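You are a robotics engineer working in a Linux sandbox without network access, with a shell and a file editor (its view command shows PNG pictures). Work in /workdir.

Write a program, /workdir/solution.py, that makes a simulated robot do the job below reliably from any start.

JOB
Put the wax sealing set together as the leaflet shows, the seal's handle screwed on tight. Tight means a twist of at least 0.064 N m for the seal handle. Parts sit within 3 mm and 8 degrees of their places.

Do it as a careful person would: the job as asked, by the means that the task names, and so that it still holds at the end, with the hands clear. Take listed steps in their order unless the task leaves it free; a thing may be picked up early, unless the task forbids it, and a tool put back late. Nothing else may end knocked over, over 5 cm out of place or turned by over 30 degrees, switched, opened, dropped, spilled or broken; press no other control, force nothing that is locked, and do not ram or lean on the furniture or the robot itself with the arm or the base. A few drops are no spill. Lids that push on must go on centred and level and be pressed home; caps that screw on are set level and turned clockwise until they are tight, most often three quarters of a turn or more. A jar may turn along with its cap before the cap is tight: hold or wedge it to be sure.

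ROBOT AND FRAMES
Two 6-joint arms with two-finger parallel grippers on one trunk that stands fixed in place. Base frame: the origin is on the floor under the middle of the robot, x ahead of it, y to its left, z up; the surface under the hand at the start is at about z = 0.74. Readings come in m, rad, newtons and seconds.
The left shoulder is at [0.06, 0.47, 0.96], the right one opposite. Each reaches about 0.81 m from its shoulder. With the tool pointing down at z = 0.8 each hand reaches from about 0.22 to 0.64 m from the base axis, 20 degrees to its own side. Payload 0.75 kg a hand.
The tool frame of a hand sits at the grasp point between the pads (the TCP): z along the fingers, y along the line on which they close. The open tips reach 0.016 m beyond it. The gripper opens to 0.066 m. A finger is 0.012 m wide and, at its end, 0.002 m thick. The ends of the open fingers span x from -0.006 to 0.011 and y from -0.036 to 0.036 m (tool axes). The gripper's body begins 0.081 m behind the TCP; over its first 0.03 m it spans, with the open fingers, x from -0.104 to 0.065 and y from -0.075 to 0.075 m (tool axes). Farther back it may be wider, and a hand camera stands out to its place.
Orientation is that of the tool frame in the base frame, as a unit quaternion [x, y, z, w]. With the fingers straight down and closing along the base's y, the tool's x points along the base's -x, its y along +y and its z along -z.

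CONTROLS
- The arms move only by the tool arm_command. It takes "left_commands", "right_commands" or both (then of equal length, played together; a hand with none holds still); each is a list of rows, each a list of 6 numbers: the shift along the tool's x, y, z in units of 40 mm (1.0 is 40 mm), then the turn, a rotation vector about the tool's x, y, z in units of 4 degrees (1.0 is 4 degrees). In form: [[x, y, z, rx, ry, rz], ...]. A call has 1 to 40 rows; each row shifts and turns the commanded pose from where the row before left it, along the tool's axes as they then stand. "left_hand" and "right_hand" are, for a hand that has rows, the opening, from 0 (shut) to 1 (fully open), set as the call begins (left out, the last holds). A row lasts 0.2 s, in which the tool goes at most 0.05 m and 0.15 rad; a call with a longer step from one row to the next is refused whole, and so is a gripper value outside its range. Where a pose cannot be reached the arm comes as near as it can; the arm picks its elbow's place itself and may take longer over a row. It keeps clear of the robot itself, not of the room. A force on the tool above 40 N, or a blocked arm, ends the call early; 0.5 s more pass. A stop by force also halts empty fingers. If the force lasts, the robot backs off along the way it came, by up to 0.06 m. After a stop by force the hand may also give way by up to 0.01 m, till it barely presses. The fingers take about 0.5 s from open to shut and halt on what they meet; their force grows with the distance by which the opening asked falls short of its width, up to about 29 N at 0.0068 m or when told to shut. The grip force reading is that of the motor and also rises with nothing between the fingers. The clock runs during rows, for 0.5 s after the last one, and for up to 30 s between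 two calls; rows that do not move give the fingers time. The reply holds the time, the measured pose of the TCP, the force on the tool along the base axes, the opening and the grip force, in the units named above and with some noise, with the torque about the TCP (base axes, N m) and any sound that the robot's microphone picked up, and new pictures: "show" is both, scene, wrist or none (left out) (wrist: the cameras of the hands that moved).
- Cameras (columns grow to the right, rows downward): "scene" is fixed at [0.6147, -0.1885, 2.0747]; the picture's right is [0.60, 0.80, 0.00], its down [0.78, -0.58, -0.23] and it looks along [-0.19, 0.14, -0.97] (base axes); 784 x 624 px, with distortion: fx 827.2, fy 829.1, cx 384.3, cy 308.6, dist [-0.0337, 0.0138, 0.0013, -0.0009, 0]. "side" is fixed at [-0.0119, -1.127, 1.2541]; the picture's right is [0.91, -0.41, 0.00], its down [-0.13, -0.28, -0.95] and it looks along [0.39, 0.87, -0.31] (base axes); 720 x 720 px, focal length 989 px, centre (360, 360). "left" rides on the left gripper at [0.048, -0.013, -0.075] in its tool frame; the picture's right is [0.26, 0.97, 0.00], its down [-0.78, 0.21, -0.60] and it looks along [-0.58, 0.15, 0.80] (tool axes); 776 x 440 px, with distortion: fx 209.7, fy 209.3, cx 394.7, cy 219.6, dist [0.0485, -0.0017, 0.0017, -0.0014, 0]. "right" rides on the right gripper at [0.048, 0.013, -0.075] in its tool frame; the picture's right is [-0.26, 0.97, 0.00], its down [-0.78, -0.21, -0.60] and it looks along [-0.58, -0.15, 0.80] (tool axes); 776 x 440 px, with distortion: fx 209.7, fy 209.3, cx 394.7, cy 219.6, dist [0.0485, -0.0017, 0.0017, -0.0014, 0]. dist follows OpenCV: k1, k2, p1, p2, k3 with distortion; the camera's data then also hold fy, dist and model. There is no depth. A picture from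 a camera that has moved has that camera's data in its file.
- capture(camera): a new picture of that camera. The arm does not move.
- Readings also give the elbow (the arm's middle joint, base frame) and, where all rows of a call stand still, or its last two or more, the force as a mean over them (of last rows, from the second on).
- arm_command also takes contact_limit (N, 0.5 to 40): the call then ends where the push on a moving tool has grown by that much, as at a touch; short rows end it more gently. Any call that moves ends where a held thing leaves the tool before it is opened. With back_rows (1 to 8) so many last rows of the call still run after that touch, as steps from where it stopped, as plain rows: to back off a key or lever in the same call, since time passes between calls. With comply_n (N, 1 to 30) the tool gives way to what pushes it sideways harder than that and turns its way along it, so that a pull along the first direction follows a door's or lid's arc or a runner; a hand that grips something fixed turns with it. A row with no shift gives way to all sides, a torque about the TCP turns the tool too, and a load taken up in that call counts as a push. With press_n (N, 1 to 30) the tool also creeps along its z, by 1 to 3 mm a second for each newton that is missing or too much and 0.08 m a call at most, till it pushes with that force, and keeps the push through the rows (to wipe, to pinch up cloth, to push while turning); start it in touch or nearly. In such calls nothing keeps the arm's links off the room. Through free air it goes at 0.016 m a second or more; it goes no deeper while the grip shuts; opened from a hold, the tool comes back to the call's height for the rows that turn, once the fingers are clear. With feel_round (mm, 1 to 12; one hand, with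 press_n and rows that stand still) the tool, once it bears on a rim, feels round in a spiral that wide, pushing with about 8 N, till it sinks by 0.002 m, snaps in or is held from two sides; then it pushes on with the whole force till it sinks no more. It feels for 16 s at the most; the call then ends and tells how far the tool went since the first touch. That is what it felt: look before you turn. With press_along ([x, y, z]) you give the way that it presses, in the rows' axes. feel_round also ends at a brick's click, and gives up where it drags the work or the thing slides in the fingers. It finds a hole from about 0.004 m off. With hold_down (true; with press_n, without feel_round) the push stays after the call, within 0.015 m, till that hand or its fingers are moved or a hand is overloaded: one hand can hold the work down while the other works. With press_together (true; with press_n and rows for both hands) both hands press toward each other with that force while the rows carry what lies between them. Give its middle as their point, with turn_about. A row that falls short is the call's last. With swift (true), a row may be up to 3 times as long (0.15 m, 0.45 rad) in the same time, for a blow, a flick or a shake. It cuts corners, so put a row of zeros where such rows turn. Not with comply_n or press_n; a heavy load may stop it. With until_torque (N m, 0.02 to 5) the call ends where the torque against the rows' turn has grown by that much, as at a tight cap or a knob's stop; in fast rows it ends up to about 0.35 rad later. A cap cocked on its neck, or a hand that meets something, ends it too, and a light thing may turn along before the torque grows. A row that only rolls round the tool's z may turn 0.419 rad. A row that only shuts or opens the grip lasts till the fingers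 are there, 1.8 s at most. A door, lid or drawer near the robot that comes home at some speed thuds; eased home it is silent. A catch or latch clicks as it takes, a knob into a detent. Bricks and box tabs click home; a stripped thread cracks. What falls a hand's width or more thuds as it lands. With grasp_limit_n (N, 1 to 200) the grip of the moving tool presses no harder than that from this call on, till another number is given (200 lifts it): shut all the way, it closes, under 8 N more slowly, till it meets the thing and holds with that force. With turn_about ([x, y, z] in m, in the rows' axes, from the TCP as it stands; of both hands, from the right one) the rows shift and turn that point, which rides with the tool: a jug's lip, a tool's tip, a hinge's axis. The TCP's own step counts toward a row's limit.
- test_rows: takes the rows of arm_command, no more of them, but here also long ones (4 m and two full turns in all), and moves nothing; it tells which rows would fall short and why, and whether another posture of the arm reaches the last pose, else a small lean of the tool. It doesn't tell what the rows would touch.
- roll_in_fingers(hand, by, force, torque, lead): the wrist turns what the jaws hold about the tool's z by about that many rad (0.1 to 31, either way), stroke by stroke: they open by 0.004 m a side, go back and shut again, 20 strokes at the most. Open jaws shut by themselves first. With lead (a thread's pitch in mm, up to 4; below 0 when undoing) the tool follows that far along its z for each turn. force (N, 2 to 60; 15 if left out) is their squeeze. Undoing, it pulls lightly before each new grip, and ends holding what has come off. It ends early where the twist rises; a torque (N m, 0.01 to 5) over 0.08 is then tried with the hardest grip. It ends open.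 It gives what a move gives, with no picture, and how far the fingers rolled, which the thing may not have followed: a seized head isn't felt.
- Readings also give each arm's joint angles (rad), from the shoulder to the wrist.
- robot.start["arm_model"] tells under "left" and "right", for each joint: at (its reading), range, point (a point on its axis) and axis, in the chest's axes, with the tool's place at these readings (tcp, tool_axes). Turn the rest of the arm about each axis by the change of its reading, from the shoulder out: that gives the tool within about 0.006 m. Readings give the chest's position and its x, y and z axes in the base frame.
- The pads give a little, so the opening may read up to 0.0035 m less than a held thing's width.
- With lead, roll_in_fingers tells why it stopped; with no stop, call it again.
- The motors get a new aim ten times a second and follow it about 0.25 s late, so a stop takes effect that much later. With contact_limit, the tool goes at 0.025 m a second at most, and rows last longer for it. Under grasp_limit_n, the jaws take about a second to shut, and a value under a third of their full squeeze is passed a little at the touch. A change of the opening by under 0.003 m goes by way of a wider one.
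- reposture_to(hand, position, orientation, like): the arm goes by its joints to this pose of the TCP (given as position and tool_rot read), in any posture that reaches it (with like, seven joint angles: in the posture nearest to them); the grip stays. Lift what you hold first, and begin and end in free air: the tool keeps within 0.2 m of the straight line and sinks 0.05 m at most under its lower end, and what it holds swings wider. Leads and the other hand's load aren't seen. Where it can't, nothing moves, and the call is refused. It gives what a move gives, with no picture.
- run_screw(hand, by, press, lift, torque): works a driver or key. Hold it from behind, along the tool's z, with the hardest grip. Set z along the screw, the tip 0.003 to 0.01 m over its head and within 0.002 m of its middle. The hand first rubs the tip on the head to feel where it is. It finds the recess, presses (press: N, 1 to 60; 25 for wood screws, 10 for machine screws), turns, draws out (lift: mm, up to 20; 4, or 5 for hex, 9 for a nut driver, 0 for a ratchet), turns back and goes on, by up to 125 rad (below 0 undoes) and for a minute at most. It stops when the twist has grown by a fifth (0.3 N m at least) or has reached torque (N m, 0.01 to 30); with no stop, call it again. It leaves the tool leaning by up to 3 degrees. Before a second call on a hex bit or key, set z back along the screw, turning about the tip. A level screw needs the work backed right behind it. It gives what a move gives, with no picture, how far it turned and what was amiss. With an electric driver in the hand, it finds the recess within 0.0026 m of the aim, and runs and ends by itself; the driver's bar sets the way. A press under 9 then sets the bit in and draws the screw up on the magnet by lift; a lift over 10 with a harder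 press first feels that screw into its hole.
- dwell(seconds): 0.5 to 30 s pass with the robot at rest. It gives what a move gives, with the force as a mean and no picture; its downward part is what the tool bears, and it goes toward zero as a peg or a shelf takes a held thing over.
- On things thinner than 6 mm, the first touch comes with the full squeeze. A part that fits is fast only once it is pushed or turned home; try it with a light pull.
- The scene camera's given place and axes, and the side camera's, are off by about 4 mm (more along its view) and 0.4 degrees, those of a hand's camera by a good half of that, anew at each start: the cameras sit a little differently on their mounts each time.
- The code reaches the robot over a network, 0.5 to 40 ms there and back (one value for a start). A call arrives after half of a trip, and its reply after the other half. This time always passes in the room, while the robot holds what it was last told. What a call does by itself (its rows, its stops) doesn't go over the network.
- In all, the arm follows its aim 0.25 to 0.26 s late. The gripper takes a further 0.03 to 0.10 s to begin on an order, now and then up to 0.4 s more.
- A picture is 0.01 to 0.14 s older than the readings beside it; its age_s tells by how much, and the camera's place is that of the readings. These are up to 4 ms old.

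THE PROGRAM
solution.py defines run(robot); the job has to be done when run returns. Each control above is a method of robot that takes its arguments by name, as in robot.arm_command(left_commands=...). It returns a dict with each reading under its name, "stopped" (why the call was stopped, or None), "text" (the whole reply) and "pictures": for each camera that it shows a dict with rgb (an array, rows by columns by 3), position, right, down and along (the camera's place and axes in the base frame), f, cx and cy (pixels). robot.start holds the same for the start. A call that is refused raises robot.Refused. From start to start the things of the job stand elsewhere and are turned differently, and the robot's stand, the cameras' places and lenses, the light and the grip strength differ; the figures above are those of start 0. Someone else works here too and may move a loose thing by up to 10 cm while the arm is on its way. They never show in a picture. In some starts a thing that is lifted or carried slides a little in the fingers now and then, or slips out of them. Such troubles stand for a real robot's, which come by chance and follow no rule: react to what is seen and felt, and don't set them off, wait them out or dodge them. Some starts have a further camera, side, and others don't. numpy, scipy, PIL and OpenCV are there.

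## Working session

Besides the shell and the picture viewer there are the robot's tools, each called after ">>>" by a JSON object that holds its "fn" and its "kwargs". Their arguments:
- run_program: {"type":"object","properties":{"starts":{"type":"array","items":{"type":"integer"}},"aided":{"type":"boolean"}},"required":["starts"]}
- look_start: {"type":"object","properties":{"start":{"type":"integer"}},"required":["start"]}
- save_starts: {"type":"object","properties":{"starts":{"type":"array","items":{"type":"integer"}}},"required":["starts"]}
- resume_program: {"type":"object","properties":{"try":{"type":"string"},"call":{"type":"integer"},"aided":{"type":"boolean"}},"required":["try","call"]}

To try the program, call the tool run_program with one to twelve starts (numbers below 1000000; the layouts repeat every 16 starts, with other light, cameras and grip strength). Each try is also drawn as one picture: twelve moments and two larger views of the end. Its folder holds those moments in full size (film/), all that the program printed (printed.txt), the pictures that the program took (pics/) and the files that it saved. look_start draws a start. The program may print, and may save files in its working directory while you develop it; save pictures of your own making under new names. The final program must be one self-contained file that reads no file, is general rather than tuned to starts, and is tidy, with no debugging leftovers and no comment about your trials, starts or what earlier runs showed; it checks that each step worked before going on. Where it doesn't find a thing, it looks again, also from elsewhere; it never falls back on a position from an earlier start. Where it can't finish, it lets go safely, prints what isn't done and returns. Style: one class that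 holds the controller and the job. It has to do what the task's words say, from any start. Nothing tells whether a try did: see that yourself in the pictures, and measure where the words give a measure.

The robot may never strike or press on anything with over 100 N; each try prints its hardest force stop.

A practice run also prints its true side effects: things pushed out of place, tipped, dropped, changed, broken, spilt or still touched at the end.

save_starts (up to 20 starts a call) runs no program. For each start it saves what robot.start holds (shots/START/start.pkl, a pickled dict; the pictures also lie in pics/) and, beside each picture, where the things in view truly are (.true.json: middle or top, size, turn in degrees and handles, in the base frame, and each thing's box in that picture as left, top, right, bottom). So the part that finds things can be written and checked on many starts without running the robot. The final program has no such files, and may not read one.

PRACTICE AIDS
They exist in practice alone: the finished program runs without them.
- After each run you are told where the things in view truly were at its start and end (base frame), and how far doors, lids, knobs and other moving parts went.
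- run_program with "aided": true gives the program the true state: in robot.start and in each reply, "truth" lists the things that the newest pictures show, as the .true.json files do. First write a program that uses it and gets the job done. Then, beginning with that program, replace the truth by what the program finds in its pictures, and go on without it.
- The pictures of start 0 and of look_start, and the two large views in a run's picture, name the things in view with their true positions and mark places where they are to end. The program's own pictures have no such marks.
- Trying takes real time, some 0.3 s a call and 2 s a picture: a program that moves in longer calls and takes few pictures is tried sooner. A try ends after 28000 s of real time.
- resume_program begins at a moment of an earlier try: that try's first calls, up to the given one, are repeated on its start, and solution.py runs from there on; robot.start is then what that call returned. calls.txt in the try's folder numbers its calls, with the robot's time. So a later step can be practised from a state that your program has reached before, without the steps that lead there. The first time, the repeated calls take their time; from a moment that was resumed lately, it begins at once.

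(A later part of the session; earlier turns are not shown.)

```bash
cd /workdir; ls -la . src exp v | head -120; cat src/a_geo.py
```

```text
.:
total 92
drwxr-xr-x  9 agent agent 4096 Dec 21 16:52 .
drwxr-xr-x 22 root  root  4096 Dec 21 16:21 ..
-rw-r--r--  1 agent agent 4720 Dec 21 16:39 ba.py
-rw-r--r--  1 agent agent 1063 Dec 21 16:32 cal0.py
-rw-r--r--  1 agent agent 5859 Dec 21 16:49 calib.py
drwxr-xr-x  2 agent agent 4096 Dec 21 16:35 exp
-rw-r--r--  1 agent agent  506 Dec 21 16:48 f0.py
-rw-r--r--  1 agent agent 1211 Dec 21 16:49 f1.py
-rw-r--r--  1 agent agent 3883 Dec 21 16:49 f2.py
-rw-r--r--  1 agent agent 1494 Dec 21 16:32 k0.py
-rw-r--r--  1 agent agent 1333 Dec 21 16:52 k1.py
-rw-r--r--  1 agent agent 3036 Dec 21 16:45 kin.py
drwxr-xr-x  2 agent agent 4096 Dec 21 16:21 pics
drwxr-xr-x  7 agent agent 4096 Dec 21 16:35 runs
drwxr-xr-x 18 agent agent 4096 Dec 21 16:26 shots
-rw-r--r--  1 agent agent 3602 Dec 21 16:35 solution.py
drwxr-xr-x  2 agent agent 4096 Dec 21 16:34 src
drwxr-xr-x  3 agent agent 4096 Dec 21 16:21 start0
-rw-r--r--  1 agent agent  884 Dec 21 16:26 sum.py
-rw-r--r--  1 agent agent  670 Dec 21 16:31 tools.py
drwxr-xr-x  2 agent agent 4096 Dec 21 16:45 v

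exp:
total 20
drwxr-xr-x 2 agent agent 4096 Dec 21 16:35 .
drwxr-xr-x 9 agent agent 4096 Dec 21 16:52 ..
-rw-r--r-- 1 agent agent 2441 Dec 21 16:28 e1.py
-rw-r--r-- 1 agent agent 1349 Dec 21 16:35 e2.py
-rw-r--r-- 1 agent agent 2253 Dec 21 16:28 lib0.py

src:
total 20
drwxr-xr-x 2 agent agent  4096 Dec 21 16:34 .
drwxr-xr-x 9 agent agent  4096 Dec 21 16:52 ..
-rw-r--r-- 1 agent agent 12147 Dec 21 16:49 a_geo.py

v:
total 13572
drwxr-xr-x 2 agent agent    4096 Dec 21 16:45 .
drwxr-xr-x 9 agent agent    4096 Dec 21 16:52 ..
-rw-r--r-- 1 agent agent     864 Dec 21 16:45 G.pkl
-rw-r--r-- 1 agent agent 1879243 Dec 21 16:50 a.png
-rw-r--r-- 1 agent agent 1443242 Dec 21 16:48 b.png
-rw-r--r-- 1 agent agent   35357 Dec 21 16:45 ba.pkl
-rw-r--r-- 1 agent agent    3453 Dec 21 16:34 cams.pkl
-rw-r--r-- 1 agent agent 2639874 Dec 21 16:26 sc0.png
-rw-r--r-- 1 agent agent 2722370 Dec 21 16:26 sc1.png
-rw-r--r-- 1 agent agent 2567150 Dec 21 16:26 sc2.png
-rw-r--r-- 1 agent agent 2583217 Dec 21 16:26 sc3.png
import cv2
import numpy as np
from scipy.optimize import least_squares
from scipy.spatial import cKDTree
from scipy.spatial.transform import Rotation

MM = 1e-3
UP = np.array([0.0, 0.0, 1.0])


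# ---------------------------------------------------------------- rigid motions

def rot(vector):
    return cv2.Rodrigues(np.asarray(vector, float))[0]


def rotvec(matrix):
    return Rotation.from_matrix(matrix).as_rotvec()


def pose(position=(0, 0, 0), axes=None):
    T = np.eye(4)
    T[:3, 3] = position
    if axes is not None:
        T[:3, :3] = axes
    return T


def flat(x, y, z, yaw=0.0):
    return pose((x, y, z), rot((0, 0, yaw)))


def inv(T):
    return pose(-T[:3, :3].T @ T[:3, 3], T[:3, :3].T)


def apply(T, points):
    return np.asarray(points, float) @ T[:3, :3].T + T[:3, 3]


def nudge(T, step):
    """T shifted by step[:3] and turned about its own origin by step[3:], both in the outer axes."""
    return pose(T[:3, 3] + step[:3], rot(step[3:]) @ T[:3, :3])


def gap(A, B):
    """The step that nudges A to B."""
    return np.r_[B[:3, 3] - A[:3, 3], rotvec(B[:3, :3] @ A[:3, :3].T)]


def yaw_of(T):
    return np.arctan2(T[1, 0], T[0, 0])


def tilt_of(T):
    return np.arccos(np.clip(T[2, 2], -1, 1))


def wrap(angle, period=2 * np.pi):
    return (angle + period / 2) % period - period / 2


def norm(v):
    return np.linalg.norm(v, axis=-1)


def unit(v):
    return v / np.maximum(norm(v), 1e-12)[..., None]


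def heading(angle):
    return np.array([np.cos(angle), np.sin(angle), 0.0])


# ---------------------------------------------------------------- solids and their visible edges

class Lathe:
    """A solid of revolution, or a round hole, from (radius, height) pairs in mm, bottom first."""

    def __init__(self, profile, at=(0, 0, 0), axes=None, hole=False, bands=()):
        self.r, self.z = np.array(profile, float).T * MM
        self.frame, self.hole = pose(np.array(at) * MM, axes), hole
        self.back = inv(self.frame)
        walls = unit(np.c_[np.diff(self.z), -np.diff(self.r)]) * (-1 if hole else 1)
        self.faces = np.vstack([[0, 1 if hole else -1], walls, [0, 1]])
        self.sharp = (self.faces[:-1] * self.faces[1:]).sum(1) < 0.75
        self.sharp[list(bands)] = True

    def depth(self, points):
        """About how far the points lie inside; below 0 outside."""
        p = apply(self.back, points)
        side = np.interp(p[..., 2], self.z, self.r) - np.hypot(p[..., 0], p[..., 1])
        top = self.z[-1] - p[..., 2] + (1.0 if self.hole else 0.0)
        return np.minimum(np.minimum(side, top), p[..., 2] - self.z[0])

    def edges(self, eye, step):
        """Edge points as seen from eye, their tangents, and 2 on an outline, 1 on a crease, else 0."""
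        eye = apply(self.back, eye)
        out = []
        for i, (r, z) in enumerate(zip(self.r, self.z)):
            a = np.linspace(0, 2 * np.pi, max(12, int(2 * np.pi * r / step)), endpoint=False)
            c, s = np.cos(a), np.sin(a)
            below, above = (m[0] * (c * eye[0] + s * eye[1] - r) + m[1] * (eye[2] - z) > 0
                            for m in self.faces[i:i + 2])
            out.append((np.c_[r * c, r * s, z + 0 * a], np.c_[-s, c, 0 * a],
                        2 * (below != above) + (below & above & self.sharp[i])))
        for i, m in enumerate(self.faces[1:-1]):
            dr, dz = self.r[i + 1] - self.r[i], self.z[i + 1] - self.z[i]
            if self.hole or abs(m[0]) < 0.2:
                continue
            cosine = (m[0] * self.r[i] - m[1] * (eye[2] - self.z[i])) / (m[0] * np.hypot(*eye[:2]) + 1e-12)
            n = max(1, int(np.hypot(dr, dz) / step))
            t = (np.arange(n) + 0.5) / n
            for side in (-1, 1):
                out_dir = heading(np.arctan2(eye[1], eye[0]) + side * np.arccos(np.clip(cosine, -1, 1)))
                along = out_dir * dr + UP * dz
                out.append((out_dir * self.r[i] + UP * self.z[i] + t[:, None] * along,
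                            np.tile(unit(along), (n, 1)), np.full(n, 2 * (abs(cosine) < 0.97))))
        points, tangents, kinds = (np.concatenate(v) for v in zip(*out))
        return apply(self.frame, points), tangents @ self.frame[:3, :3].T, kinds


class Slab:
    """A box, or a pocket, with its upright edges rounded; sizes in mm, at is the middle of its base."""

    def __init__(self, size, at=(0, 0, 0), radius=0.0, hole=False):
        self.half, self.radius = np.array(size[:2]) / 2 * MM, radius * MM
        self.height, self.at, self.hole = size[2] * MM, np.array(at) * MM, hole
        arc = np.linspace(0, np.pi / 2, 5) if radius else [np.pi / 4]
        self.corners = np.array([
            np.r_[(self.half - self.radius) * sign, 0] + self.radius * heading(a + k * np.pi / 2)
            for k, sign in enumerate([(1, 1), (-1, 1), (-1, -1), (1, -1)]) for a in arc])

    def depth(self, points):
        p = points - self.at
        x, y = (np.abs(p[..., k]) - self.half[k] + self.radius for k in (0, 1))
        side = self.radius - np.hypot(np.maximum(x, 0), np.maximum(y, 0)) - np.minimum(np.maximum(x, y), 0)
        top = self.height - p[..., 2] + (1.0 if self.hole else 0.0)
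        return np.minimum(np.minimum(side, top), p[..., 2])

    def edges(self, eye, step):
        eye = eye - self.at
        sides = np.roll(self.corners, -1, 0) - self.corners
        seen = (((eye - self.corners)[:, :2] * np.c_[sides[:, 1], -sides[:, 0]]).sum(1) > 0) != self.hole
        lids = (self.hole or eye[2] < 0, eye[2] > self.height)
        out = []

        def line(start, along, one, other, sharp=True):
            n = max(1, int(norm(along) / step))
            out.append((start + (np.arange(n)[:, None] + 0.5) / n * along, np.tile(unit(along), (n, 1)),
                        np.full(n, 2 * (one != other) + (one and other and sharp))))

        for i, corner in enumerate(self.corners):
            line(corner, sides[i], seen[i], lids[0])
            line(corner + UP * self.height, sides[i], seen[i], lids[1])
            if not self.hole:
                line(corner, UP * self.height, seen[i], seen[i - 1], not self.radius)
        points, tangents, kinds = (np.concatenate(v) for v in zip(*out))
        return points + self.at, tangents, kinds


class Shape:
    """Solids less holes, with a ball (middle and radius in mm) round them all."""

    def __init__(self, pieces, middle, radius):
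        self.pieces, self.middle, self.radius = pieces, np.array(middle) * MM, radius * MM

    def depth(self, points):
        depth = np.max([p.depth(points) for p in self.pieces if not p.hole], 0)
        for piece in self.pieces:
            if piece.hole:
                depth = np.minimum(depth, -piece.depth(points))
        return depth

    def edges(self, eye, step):
        return [np.concatenate(v) for v in zip(*(p.edges(eye, step) for p in self.pieces))]

    def hides(self, points, eye):
        """Which points this shape hides from eye."""
        ray = unit(eye - points)
        to_middle = self.middle - points
        nearest = (to_middle * ray).sum(1)
        chord = np.sqrt(np.maximum(self.radius ** 2 - (to_middle ** 2).sum(1) + nearest ** 2, 0))
        near, far = np.maximum(nearest - chord, 0.3 * MM), np.minimum(nearest + chord, norm(eye - points))
        hidden = far > near
        if hidden.any():
            t = near[hidden, None] + (far - near)[hidden, None] * np.linspace(0, 1, 30) ** 2
            samples = points[hidden, None] + t[..., None] * ray[hidden, None]
            hidden[hidden] = (self.depth(samples) > 0.12 * MM).any(1)
        return hidden


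# ---------------------------------------------------------------- pictures

class View:
    """One picture with its lens and its given place."""

    def __init__(self, picture):
        self.rgb = picture["rgb"]
        self.size = np.array(self.rgb.shape[1::-1])
        self.focal = np.array([picture["f"], picture.get("fy", picture["f"])])
        self.centre = np.array([picture["cx"], picture["cy"]])
        self.dist = np.array(picture.get("dist", np.zeros(5)), float)
        u, _, v = np.linalg.svd(np.column_stack([picture["right"], picture["down"], picture["along"]]))
        self.given = pose(picture["position"], u @ v)
        self.tones = cv2.GaussianBlur(self.rgb.astype(np.float32), (0, 0), 0.6)
        self.masked = np.zeros(self.rgb.shape[:2], np.uint8)

    def project(self, points):
        """Pixels of points in the camera's frame."""
        z = np.maximum(points[..., 2], 1e-3)
        x, y = np.clip(points[..., 0] / z, -3, 3), np.clip(points[..., 1] / z, -3, 3)
        k1, k2, p1, p2, k3 = self.dist
        r = x * x + y * y
        gain = 1 + r * (k1 + r * (k2 + r * k3))
        bent = np.stack([x * gain + 2 * p1 * x * y + p2 * (r + 2 * x * x),
                         y * gain + 2 * p2 * x * y + p1 * (r + 2 * y * y)], -1)
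        return bent * self.focal + self.centre

    def rays(self, pixels):
        lens = np.array([[self.focal[0], 0, self.centre[0]], [0, self.focal[1], self.centre[1]], [0, 0, 1]])
        xy = cv2.undistortPoints(np.array(pixels, float).reshape(-1, 1, 2), lens, self.dist)[:, 0]
        return np.c_[xy, np.ones(len(xy))]

    def shows(self, pixels):
        inside = ((pixels > 3) & (pixels < self.size - 4)).all(-1)
        index = np.clip(np.rint(pixels), 0, self.size - 1).astype(int)
        return inside & (self.masked[index[..., 1], index[..., 0]] == 0)

    def steps(self, pixels, normals, reach):
        """The strength of the change of tone along the normals, every half pixel out to reach."""
        offsets = np.arange(-reach - 0.5, reach + 0.51, 0.5)
        across = normals[:, None] * offsets[:, None]
        profile = 0
        for side in (-0.7, 0.7):
            at = ((pixels + side * normals[:, ::-1] * [1, -1])[:, None] + across).astype(np.float32)
            profile = profile + cv2.remap(self.tones, at, None, cv2.INTER_CUBIC, borderMode=cv2.BORDER_REPLICATE) / 2
        scale = 2 * np.sqrt(np.maximum(profile.mean(1, keepdims=True), 0) + 8)
        return offsets[1:-1], norm((profile[:, 2:] - profile[:, :-2]) / scale)

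    def find_edges(self, pixels, normals, reach):
        """For each pixel the offset of the likeliest edge along its normal, and that edge's strength."""
        offsets, strength = self.steps(pixels, normals, reach + 1)
        middle = strength[:, 1:-1]
        peak = (middle >= strength[:, :-2]) & (middle > strength[:, 2:])
        merit = peak * np.sqrt(middle) * np.exp(-0.5 * (offsets[1:-1] / (0.6 * reach)) ** 2)
        best, rows = merit.argmax(1), np.arange(len(pixels))
        a, b, c = (strength[rows, best + k] for k in range(3))
        shift = np.clip(0.25 * (c - a) / np.maximum(2 * b - a - c, 1e-6), -0.25, 0.25)
        return offsets[best + 1] + shift, b * peak[rows, best]


def outline(view, shape, T, others=(), spacing=2.5):
    """The edges of a shape at T (camera frame) that the view shows: indices, points, pixels, normals, kinds."""
    eye = inv(T)[:3, 3]
    step = spacing * max(norm(eye - shape.middle), 0.07) / view.focal[0]
    points, tangents, kinds = shape.edges(eye, step)
    seen = apply(T, points)
    pixels = view.project(seen)
    along = view.project(seen + tangents @ T[:3, :3].T * 1e-4) - pixels
    keep = np.flatnonzero((kinds > 0) & (seen[:, 2] > 0.02) & view.shows(pixels) & (norm(along) > 1e-9))
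    keep = keep[~shape.hides(points[keep], eye)]
    for other, U in others:
        back = inv(U)
        keep = keep[~other.hides(apply(back, seen[keep]), back[:3, 3])]
    along = unit(along)
    if len(keep) > 1:
        a, b = keep[cKDTree(pixels[keep]).query_pairs(3.2, output_type="ndarray").T]
        apart = pixels[a] - pixels[b]
        aside = np.abs(apart[:, 0] * along[a, 1] - apart[:, 1] * along[a, 0])
        depth = np.abs(((points[a] - points[b]) * unit(eye - points[a])).sum(1))
        twins = (np.abs((along[a] * along[b]).sum(1)) > 0.9) & ((aside > 0.6) | (depth > 2 * step))
        keep = np.setdiff1d(keep, np.r_[a[twins & (kinds[a] == 1)], b[twins & (kinds[b] == 1)]])
    return (keep, step), points[keep], pixels[keep], along[keep, ::-1] * [1, -1], kinds[keep]
```

```bash
cd /workdir; cat calib.py; cat kin.py; cat f2.py; cat tools.py; cat exp/lib0.py
```

```text
exec(open('src/a_geo.py').read())
from tools import *
np.set_printoptions(precision=3,suppress=True,linewidth=160)
G=dict(bl=170,bw=92,bh=14,br=9,rx=-36,ry=0,rr=20,rd=4,hR=32,ha=85,hr=4.4,px=52,py=0,ps=25,pd=5,
 kl=180,kw=50,kh=12,kb=0,kr=6.5,kp=46,
 pr=6,p0=8,p1=48,p2=56,pinr=4,pint=3,pinz=53,
 gR=42,gh=10,gi=16,gr=4.6,ga=0,gH=32,
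 tr=19,th=15,
 hs=24,hh=13,sr=2.5,sh=21,
 f_r=6,f_z=9,n_r=6,n_z=20,a_r=11,a_z=42,b_r=12,b_z=57,c_r=8,c_z=66,
 sR=20,sz=10,st=1.2,si=13.5,sb=11,so=15,nw=6,nx=40,hx0=40,hx1=47,hx2=101,hr0=3.5,hr1=5.5,hr2=5,hz=10,hp=0)
def shapes(g):
    g=type('G',(),g); S={}
    holes=[Lathe([(g.hr,g.bh-9),(g.hr,g.bh)],at=(g.rx+g.hR*np.cos(np.radians(g.ha+120*k)),g.ry+g.hR*np.sin(np.radians(g.ha+120*k)),0),hole=True) for k in range(3)]
    S['board']=Shape([Slab((g.bl,g.bw,g.bh),radius=g.br),Lathe([(g.rr,g.bh-g.rd),(g.rr,g.bh)],at=(g.rx,g.ry,0),hole=True),Slab((g.ps,g.ps,g.pd),at=(g.px,g.py,g.bh-g.pd),hole=True)]+holes,(0,0,7),97)
    S['rack']=Shape([Slab((g.kl,g.kw,g.kh-g.kb),at=(0,0,g.kb))]+[Lathe([(g.kr,5),(g.kr,g.kh)],at=(g.kp*(k-1.5),0,0),hole=True) for k in range(4)],(0,0,6),94)
    S['pillar']=Shape([Lathe([(g.pint,0),(g.pinr,3),(g.pinr,g.p0)]),Lathe([(g.pr,g.p0),(g.pr,g.p1)]),Lathe([(g.pinr,g.p1),(g.pinr,g.pinz),(g.pint,g.p2)])],(0,0,28),29)
    S['ring']=Shape([Lathe([(g.gR,0),(g.gR,g.gh)]),Lathe([(g.gi,0),(g.gi,g.gh)],hole=True)]+[Lathe([(g.gr,0),(g.gr,g.gh)],at=g.gH*heading(np.radians(g.ga+120*k)),hole=True) for k in range(3)],(0,0,5),43)
    S['tealight']=Shape([Lathe([(g.tr,0),(g.tr,g.th)])],(0,0,7.5),21)
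    S['head']=Shape([Slab((g.hs,g.hs,g.hh)),Lathe([(g.sr,g.hh),(g.sr,g.sh)])],(0,0,8),20)
    S['handle']=Shape([Lathe([(g.f_r,0),(g.f_r,g.f_z),(g.n_r,g.n_z),(g.a_r,g.a_z),(g.b_r,g.b_z),(g.c_r,g.c_z)],bands=[1])],(0,0,33),35)
    ax=rot((0,np.pi/2+np.radians(g.hp),0))
    S['spoon']=Shape([Lathe([(g.sb,0),(g.so,g.sz-g.st)]),Lathe([(g.sR,g.sz-g.st),(g.sR,g.sz)]),Lathe([(g.si-3,2),(g.si,g.sz)],hole=True),
        Slab((g.nx-19,g.nw,g.st),at=((g.nx+19)/2,0,g.sz-g.st)),Lathe([(g.hr0,0),(g.hr1,g.hx1-g.hx0),(g.hr2,g.hx2-g.hx0)],at=(g.hx0,0,g.hz),axes=ax)],(40,0,7),63)
    return S
def draw(view,items,k=3,box=None,reach=None):
    im=cv2.resize(view.rgb,None,fx=k,fy=k,interpolation=cv2.INTER_CUBIC)
    for i,(sh,T) in enumerate(items):
        _,P,px,n,kinds=outline(view,sh,T,items[:i]+items[i+1:])
        for p,kk in zip(px,kinds): cv2.circle(im,tuple(np.int32(((p+.5)*k-.5)*16)),12,(0,255,255) if kk==2 else (0,255,0),-1,cv2.LINE_AA,4)
    if box is not None: im=im[box[1]*k:(box[1]+box[3])*k,box[0]*k:(box[0]+box[2])*k]
    return im
NAMES={'sealing set board':'board','tealight':'tealight','stove pillar':'pillar','stove ring':'ring','melting spoon':'spoon','square seal head':'head','seal handle':'handle','pillar rack':'rack'}
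def world(truth):
    W=[]
    for t in truth:
        n=NAMES.get(t['name'])
        if not n: continue
        T=flat(*t['centre'][:2],t['foot_top_z'][0],np.radians(t['yaw']))
        if n=='spoon': T[2,3]=0.7405; T=T@pose((-0.04,0,0))@pose(axes=rot((0,np.radians(t['tilt']),0)))
        W.append([n,T])
    return W
def fitcam(view,C,items,reaches=(10,6,4,2.5,2)):
    C0=C
    for reach in reaches:
        obs=[]
        loc=[(s,inv(C)@T) for s,T in items]
        for i,(s,T) in enumerate(loc):
            _,P,px,n,k=outline(view,s,T,loc[:i]+loc[i+1:])
            if len(P)<5: continue
            o,st=view.find_edges(px,n,reach); ok=st>0.25
            obs.append((apply(items[i][1],P[ok]),px[ok]+n[ok]*o[ok,None],n[ok]))
        P,U,N=(np.concatenate(v) for v in zip(*obs))
        f=lambda x:np.r_[((view.project(apply(inv(nudge(C,x)),P))-U)*N).sum(1),gap(C0,nudge(C,x))/([.01]*3+[.06]*3)]
        r=least_squares(f,np.zeros(6),loss='cauchy',f_scale=reach/5,x_scale=[.001]*3+[.01]*3); C=nudge(C,r.x)
    return C,np.mean(np.abs(r.fun)<0.7),len(P)
def coarse(view,C,items,span=26):
    best=(-1,C); t=np.sqrt(view.tones+6)
    gx,gy=cv2.Sobel(t,-1,1,0)/8,cv2.Sobel(t,-1,0,1)/8
    maps=[cv2.GaussianBlur(cv2.dilate(np.minimum(norm(gx*np.cos(a)+gy*np.sin(a)),1.0),np.ones((3,3))),(0,0),1.5) for a in np.arange(8)*np.pi/8]
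    maps=np.array(maps); maps=maps-maps.mean(0)*.7
    loc=[(s,inv(C)@T) for s,T in items]; A=[]
    for i,(s,T) in enumerate(loc):
        _,P,px,n,k=outline(view,s,T,loc[:i]+loc[i+1:],4); A.append((apply(T,P),np.rint(np.arctan2(n[:,1],n[:,0])/(np.pi/8)).astype(int)%8))
    P,b=(np.concatenate(v) for v in zip(*A))
    rng=np.random.default_rng(0); x0=np.zeros(6); sg=np.array([.005]*3+[.04]*3)
    for it in range(5):
        X=x0+rng.normal(size=(1500,6))*sg; R=Rotation.from_rotvec(X[:,3:]).as_matrix()
        Q=np.einsum('npi,nij->npj',P[None]-X[:,None,:3],R); px=view.project(Q); ok=view.shows(px); px=np.clip(np.rint(px),0,view.size-1).astype(int)
        sc=(maps[b[None],px[...,1],px[...,0]]*ok).sum(1); top=np.argsort(-sc)[:12]; x0=X[top[0]]; sg=sg*.55
    return C@pose(x0[:3],rot(x0[3:]))
def fingermask(L,cam):
    m=np.max([d['pictures'][cam]['rgb'].max(2) for d in L if cam in d['pictures']],0)<75
    return cv2.dilate(cv2.morphologyEx(m.astype(np.uint8),cv2.MORPH_CLOSE,np.ones((9,9))),np.ones((9,9)))
if __name__=='__main__':
    L=load('003_start0'); W=world(L[0]['truth']); S=shapes(G); items=[(S[n],T) for n,T in W]
    masks={c:fingermask(L,c) for c in('left','right')}; out={}; ims=[]
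    for i,d in enumerate(L):
        for c in('left','right'):
            if c in d['pictures'] and i>0 and i not in(56,57):
                v=View(d['pictures'][c]); v.masked=masks[c]
                C=coarse(v,v.given,items); C,q,n=fitcam(v,C,items); g=gap(v.given,C)
                print(i,c,round(q,2),n,g[:3]*1e3,np.degrees(g[3:])); out[i]=(c,C)
                if i in(7,8,36,44,48,53): ims.append(draw(v,[(s,inv(C)@T) for s,T in items],2,(190,0,400,250)))
    pickle.dump(out,open('v/cams.pkl','wb')); sheet(ims,2)
from calib import *
SIDE={'left':1,'right':-1}
PTS=np.array([[0,0,0],[0,0,0],[.05955,0,.3],[.05955,0,.6],[.05955,0,.6],[.05955,0,.6]])
def fk(h,q,frames=False):
    s=-SIDE[h]; A=np.array([[0,0,s],[0,1,0],[0,1,0],[0,0,s],[0,1,0],[0,0,s]],float)
    T=pose((.06,-.47*s,.96)); F=[]
    for a,p,v in zip(A,PTS,q):
        R=rot(a*v); T=T@pose(p-R@p,R); F.append((apply(T,p),T[:3,:3]@a,T))
    T=T@pose((.05955,0,.7997))
    return (T,F) if frames else T
def ik(h,T,q):
    q=np.array(q,float)
    for _ in range(8):
        U,F=fk(h,q,True); J=np.array([np.r_[np.cross(a,U[:3,3]-p),a] for p,a,_ in F]).T
        q+=np.linalg.solve(J,gap(U,T))
    return q
def grav(h,q):
    U,F=fk(h,q,True); M=[(1,.8,(.02,0,.2)),(2,.6,(.06,0,.45)),(4,.3,(.06,0,.64)),(5,.65,(.045,0,.70))]
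    return np.array([sum(np.cross(apply(F[k][2],c)-p,[0,0,-9.81*m])@a for k,m,c in M if k>=j) for j,(p,a,_) in enumerate(F)])
def mount(h):
    s=SIDE[h]; z=unit(np.array([-.048,.013*s,.066])); 
    return None
if __name__=='__main__':
    Ws,cams=pickle.load(open('v/ba.pkl','rb'))
    for rs in (['003_start0','004_start0'],['004_start7'],['004_start10']):
      Ls={r:load(r) for r in rs}
      for h in SIDE:
        D=[]; Ms=[]
        for (r,i),(c,C,qq,n) in cams.items():
            if r in rs and c==h:
                d=Ls[r][i]; Tr=pose(d[h+'_position'],Rotation.from_quat(d[h+'_tool_rot']).as_matrix()); v=View(d['pictures'][h])
                Ms.append(inv(Tr)@v.given)
                if qq>.76 and n>250: D.append((v.given,np.delete(d[h+'_joint angles'],2),C,np.delete(Ls[r][i-1].get(h+'_joint angles',d[h+'_joint angles']),2),i))
        M=pose(np.mean([m[:3,3] for m in Ms],0),Rotation.from_matrix([m[:3,:3] for m in Ms]).mean().as_matrix())
        if rs[0]=='004_start7': print(h,'mount',M[:3,3]*1e3,np.round(rotvec(M[:3,:3]),5).tolist())
        Q=[ik(h,g@inv(M),q) for g,q,C,p,i in D]; Gv=[grav(h,q) for q in Q]; Sg=[np.sign(d[1]-d[3]) for d in D]
        for mode in(0,1,2):
            def res(x):
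                out=[]
                for q,g,sg,d in zip(Q,Gv,Sg,D):
                    dq=x[:6]+(mode>0)*x[12:18]*g+(mode>1)*(x[18:24]*sg+x[24:30]*np.tanh(g/.03))
                    out.append(gap(fk(h,q+dq)@nudge(M,x[6:12]),d[2])/([.0005]*3+[.002]*3))
                return np.r_[np.ravel(out),x/([.04]*6+[.003]*3+[.005]*3+[.01,.01,.01,.05,.05,.1]+[.02]*12)]
            r=least_squares(res,np.zeros(30),loss='soft_l1'); e=r.fun[:-30].reshape(-1,6)*([.5]*3+[.115]*3)
            x=r.x; print(rs[-1],h,len(D),mode,'rms',e.std(0).round(2),'off',np.degrees(x[:6]).round(1),'mnt',(x[6:9]*1e3).round(1))
            if mode==2: print('    comp',np.degrees(x[12:18]).round(2),'dir',np.degrees(x[18:24]).round(2),'gsign',np.degrees(x[24:]).round(2))
    L=load('004_start0'); idx=[i for i,d in enumerate(L) if d['tag']=='fing']
    sheet([pic(L,idx[i])['rgb'][100:440,150:650] for i in (0,2,5,7,9,12)],3)
    idx=[i for i,d in enumerate(L) if 'side' in d['pictures']]
    sheet([zoom(pic(L,i)['rgb'],200,0,360,400,2) for i in idx[3:5]],2,'b')
from kin import *
M0={'left':pose(np.array([47.7,-12.6,-75.2])*MM,rot(np.radians([-31.15,-23.96,72.42]))),'right':pose(np.array([47.7,12.6,-75.2])*MM,rot(np.radians([-25.65,-33.38,100.8])))}
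D=[]
for s in range(16):
    d=pickle.load(open(f'shots/{s}/start.pkl','rb'))
    for h in SIDE: D.append(((s,h),View(d['pictures'][h]),.066))
for s in(0,7,10):
    for d in load(f'004_start{s}'):
        if d['tag']=='fing':
            h=list(d['pictures'])[0]; w=d[h+'_grip_width']
            if w>.03: D.append(((s,h),View(d['pictures'][h]),round(w/.0165)*.0165))
keys=sorted({d[0] for d in D}); off={k:np.zeros(6) for k in keys}
g=np.array([5,1.5,16.5, 14,22,-32, -5.5,.5,16, -30,7,-52, 5,.5,16.5])
def pts(g,w):
    V=g.reshape(-1,3); P=[];T=[]
    for a,b,t in((V[0],V[1],np.linspace(.03,.6,18)),(V[2],V[3],np.linspace(.04,.8,24)),(V[4],V[2],np.linspace(.25,.75,4))):
        for s in(-1,1):
            Q=(a+t[:,None]*(b-a))*MM; Q[:,1]=s*(Q[:,1]+w/2); P.append(Q); T.append(np.tile(unit((b-a)*[1,s,1]),(len(t),1)))
    return np.concatenate(P),np.concatenate(T)
def pj(v,k,o,P): return v.project(apply(inv(nudge(M0[k[1]],o)),P))
def fitone(v,k,w,o,reaches):
    P,T=pts(g,w)
    for reach in reaches:
        px=pj(v,k,o,P); N=unit(pj(v,k,o,P+T*1e-4)-px)[:,::-1]*[1,-1]; e,st=v.find_edges(px,N,reach); U=px+N*e[:,None]
        o=least_squares(lambda x:np.r_[((pj(v,k,x,P)-U)*N).sum(1)*(st>.5),x/([.005]*3+[.005]*3)],o,loss='cauchy',f_scale=reach/5,x_scale=.001).x
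    return o,np.mean((np.abs(e)<1)*(st>.5))
for k,v,w in D[:32]:
    P,T=pts(g,w); best=-1; gr=v.tones.max(2); dark=cv2.GaussianBlur(np.float32(gr<55),(0,0),1.5); m=np.hypot(cv2.Sobel(dark,-1,1,0),cv2.Sobel(dark,-1,0,1))
    X=np.random.default_rng(0).normal(size=(3000,3))*.0028
    px=np.rint(v.project((P[None]-X[:,None]-M0[k[1]][:3,3])@M0[k[1]][:3,:3])).astype(int).clip(0,v.size-1)
    o=np.r_[X[m[px[...,1],px[...,0]].sum(1).argmax()],0,0,0]; off[k],q=fitone(v,k,w,o,(5,3))
for reach in(6,5,4,3,2,2,2):
    n=15+6*len(keys); H=np.zeros((n,n)); b=np.zeros(n); Q={}
    for k,v,w in D:
        o=off[k]; P,T=pts(g,w); px=pj(v,k,o,P); N=unit(pj(v,k,o,P+T*1e-4)-px)[:,::-1]*[1,-1]; e,st=v.find_edges(px,N,reach); wt=(st>.5)/(1+(e/(reach/5))**2)**2
        J=[((pj(v,k,o,pts(g+x,w)[0])-px)*N).sum(1)/1e-3 for x in np.eye(15)*1e-3]+[((pj(v,k,o+x,P)-px)*N).sum(1)/1e-6 for x in np.eye(6)*1e-6]
        J=np.array(J).T; i=15+6*keys.index(k); idx=list(range(15))+list(range(i,i+6)); H[np.ix_(idx,idx)]+=J.T@(J*wt[:,None]); b[idx]+=J.T@(wt*e); Q.setdefault(k,[]).append(np.mean((np.abs(e)<.5)*(st>.5)))
    sg=np.array([.0025]*3+[.004]*3)
    for j,k in enumerate(keys): i=15+6*j; H[i:i+6,i:i+6]+=np.diag(1/sg**2); b[i:i+6]-=off[k]/sg**2
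    H[:15,:15]+=np.diag([1,1,1e4,.3,.3,1e4,1,1,1,.3,.3,1e4,1e4,1,1])
    x=np.linalg.solve(H,b); g=g+x[:15]
    for j,k in enumerate(keys): off[k]=off[k]+x[15+6*j:21+6*j]
print(g.reshape(-1,3).round(2))
for k in keys:
    if k[0] in(0,7,10,2,5,6): print(k,(off[k][:3]*1e3).round(1),np.degrees(off[k][3:]).round(2),np.round(Q[k],2))
O=np.array(list(off.values())); print(O.mean(0)*1e3,O.std(0)*1e3,np.round([Q[k][0] for k in keys],2))
HULL=[[(5,0,17),(5,2.5,17),(-6,0,16.5),(-6,2.5,16.5),(15,4,-34),(15,24,-34),(-24,5,-34),(-24,24,-34)],
 [(15,4,-34),(15,24,-34),(-24,5,-34),(-24,24,-34),(20,5,-40),(20,27,-40),(22,6,-50),(22,28,-50),(20,6,-70),(20,30,-70),(-32,6,-55),(-32,28,-55),(-25,7,-70),(-25,30,-70)]]
ims=[]; L=load('004_start0')
for i in(4,6,7,45):
    h=list(L[i]['pictures'])[0]; v=View(L[i]['pictures'][h]); w=L[i][h+'_grip_width']; im=v.rgb.copy(); k=(0,h)
    for s in(-1,1):
        for Hh in HULL:
            Q=np.array(Hh)*MM; Q[:,1]=s*(Q[:,1]+w/2); cv2.polylines(im,[cv2.convexHull(np.int32(pj(v,k,off[k],Q)))],True,(0,255,0))
    for p in pj(v,k,off[k],pts(g,w)[0]): cv2.circle(im,tuple(np.int32(p*16)),16,(255,0,0),-1,cv2.LINE_AA,4)
    ims.append(im)
sheet(ims,2)
import pickle,cv2,numpy as np
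def load(run): return pickle.load(open(f'/workdir/runs/{run}/log.pkl','rb'))
def pic(L,i):
    p=L[i]['pictures']; return p[list(p)[0]]
def sheet(ims,cols,name='a',labels=None):
    ims=[np.ascontiguousarray(i) for i in ims]
    if labels is not None:
        for i,l in zip(ims,labels): cv2.putText(i,str(l),(3,14),0,0.5,(0,255,0),1,cv2.LINE_AA)
    while len(ims)%cols: ims.append(np.zeros_like(ims[0]))
    a=np.vstack([np.hstack(ims[j:j+cols]) for j in range(0,len(ims),cols)])
    cv2.imwrite(f'/workdir/v/{name}.png',a[...,::-1])
def zoom(im,x,y,w,h,k): return cv2.resize(im[y:y+h,x:x+w],None,fx=k,fy=k,interpolation=cv2.INTER_CUBIC)
import numpy as np, pickle, time
from scipy.spatial.transform import Rotation as Rot
np.set_printoptions(precision=4,suppress=True,linewidth=160)
def RR(az,lean):
    a,t=np.radians(az),np.radians(lean)
    z=np.array([np.sin(t)*np.cos(a),np.sin(t)*np.sin(a),-np.cos(t)]); y=np.array([-np.sin(a),np.cos(a),0])
    return np.column_stack([np.cross(y,z),y,z])
class X:
    def __init__(s,robot):
        s.r=robot; s.last=robot.start; s.log=[]; s.cmd={h:s.read(h) for h in('left','right')}
        s.rec('start',robot.start)
    def read(s,h): return np.array(s.last[h+'_position']),Rot.from_quat(s.last[h+'_tool_rot']).as_matrix()
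    def rec(s,tag,rep):
        d={k:v for k,v in rep.items() if k not in('pictures',)}
        d['pictures']={c:dict(p) for c,p in rep.get('pictures',{}).items()}
        d['tag']=tag; d['cmd']=dict(s.cmd); s.log.append(d)
    def save(s): pickle.dump(s.log,open('log.pkl','wb'))
    def rows(s,h,p,R,step=0.025,rstep=0.1):
        p0,R0=s.cmd[h]; p=np.array(p,float); rv=Rot.from_matrix(R0.T@R).as_rotvec()
        n=int(max(1,np.ceil(np.linalg.norm(p-p0)/step),np.ceil(np.linalg.norm(rv)/rstep)))
        rows=[]
        for i in range(n):
            Ri=R0@Rot.from_rotvec(rv*i/n).as_matrix()
            rows.append(list(Ri.T@(p-p0)/n/0.04)+list(np.degrees(rv/n)/4))
        return [[float(v) for v in r] for r in rows]
    def go(s,h,p,R,hand=None,show=None,still=2,step=0.025,rstep=0.1,tag='',**kw):
        rows=s.rows(h,p,R,step,rstep)+[[0.]*6]*still
        while rows:
            a={h+'_commands':rows[:40]}; rows=rows[40:]
            if hand is not None: a[h+'_hand']=hand
            if show and not rows: a['show']=show
            s.last=s.r.arm_command(**a,**kw)
        s.cmd[h]=(np.array(p,float),R)
        s.rec(tag,s.last); s.pr(h,tag)
        return s.last
    def pr(s,h,tag=''):
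        p,R=s.cmd[h]; q,Q=s.read(h); L=s.last
        print(len(s.log)-1,h,tag,'t%.1f'%L['time'],'cmd',p,'err mm',np.round((q-p)*1e3,1),'deg',np.round(np.degrees(Rot.from_matrix(Q@R.T).as_rotvec()),1),'F',L[h+'_contact_force'],'T',L[h+'_ft_torque'],'w',L[h+'_grip_width'],L[h+'_grasp_force'],'q',L[h+'_joint angles'],L['stopped'])
    def cap(s,c,tag=''):
        rep=s.r.capture(camera=c); s.rec(tag,rep); return rep
```

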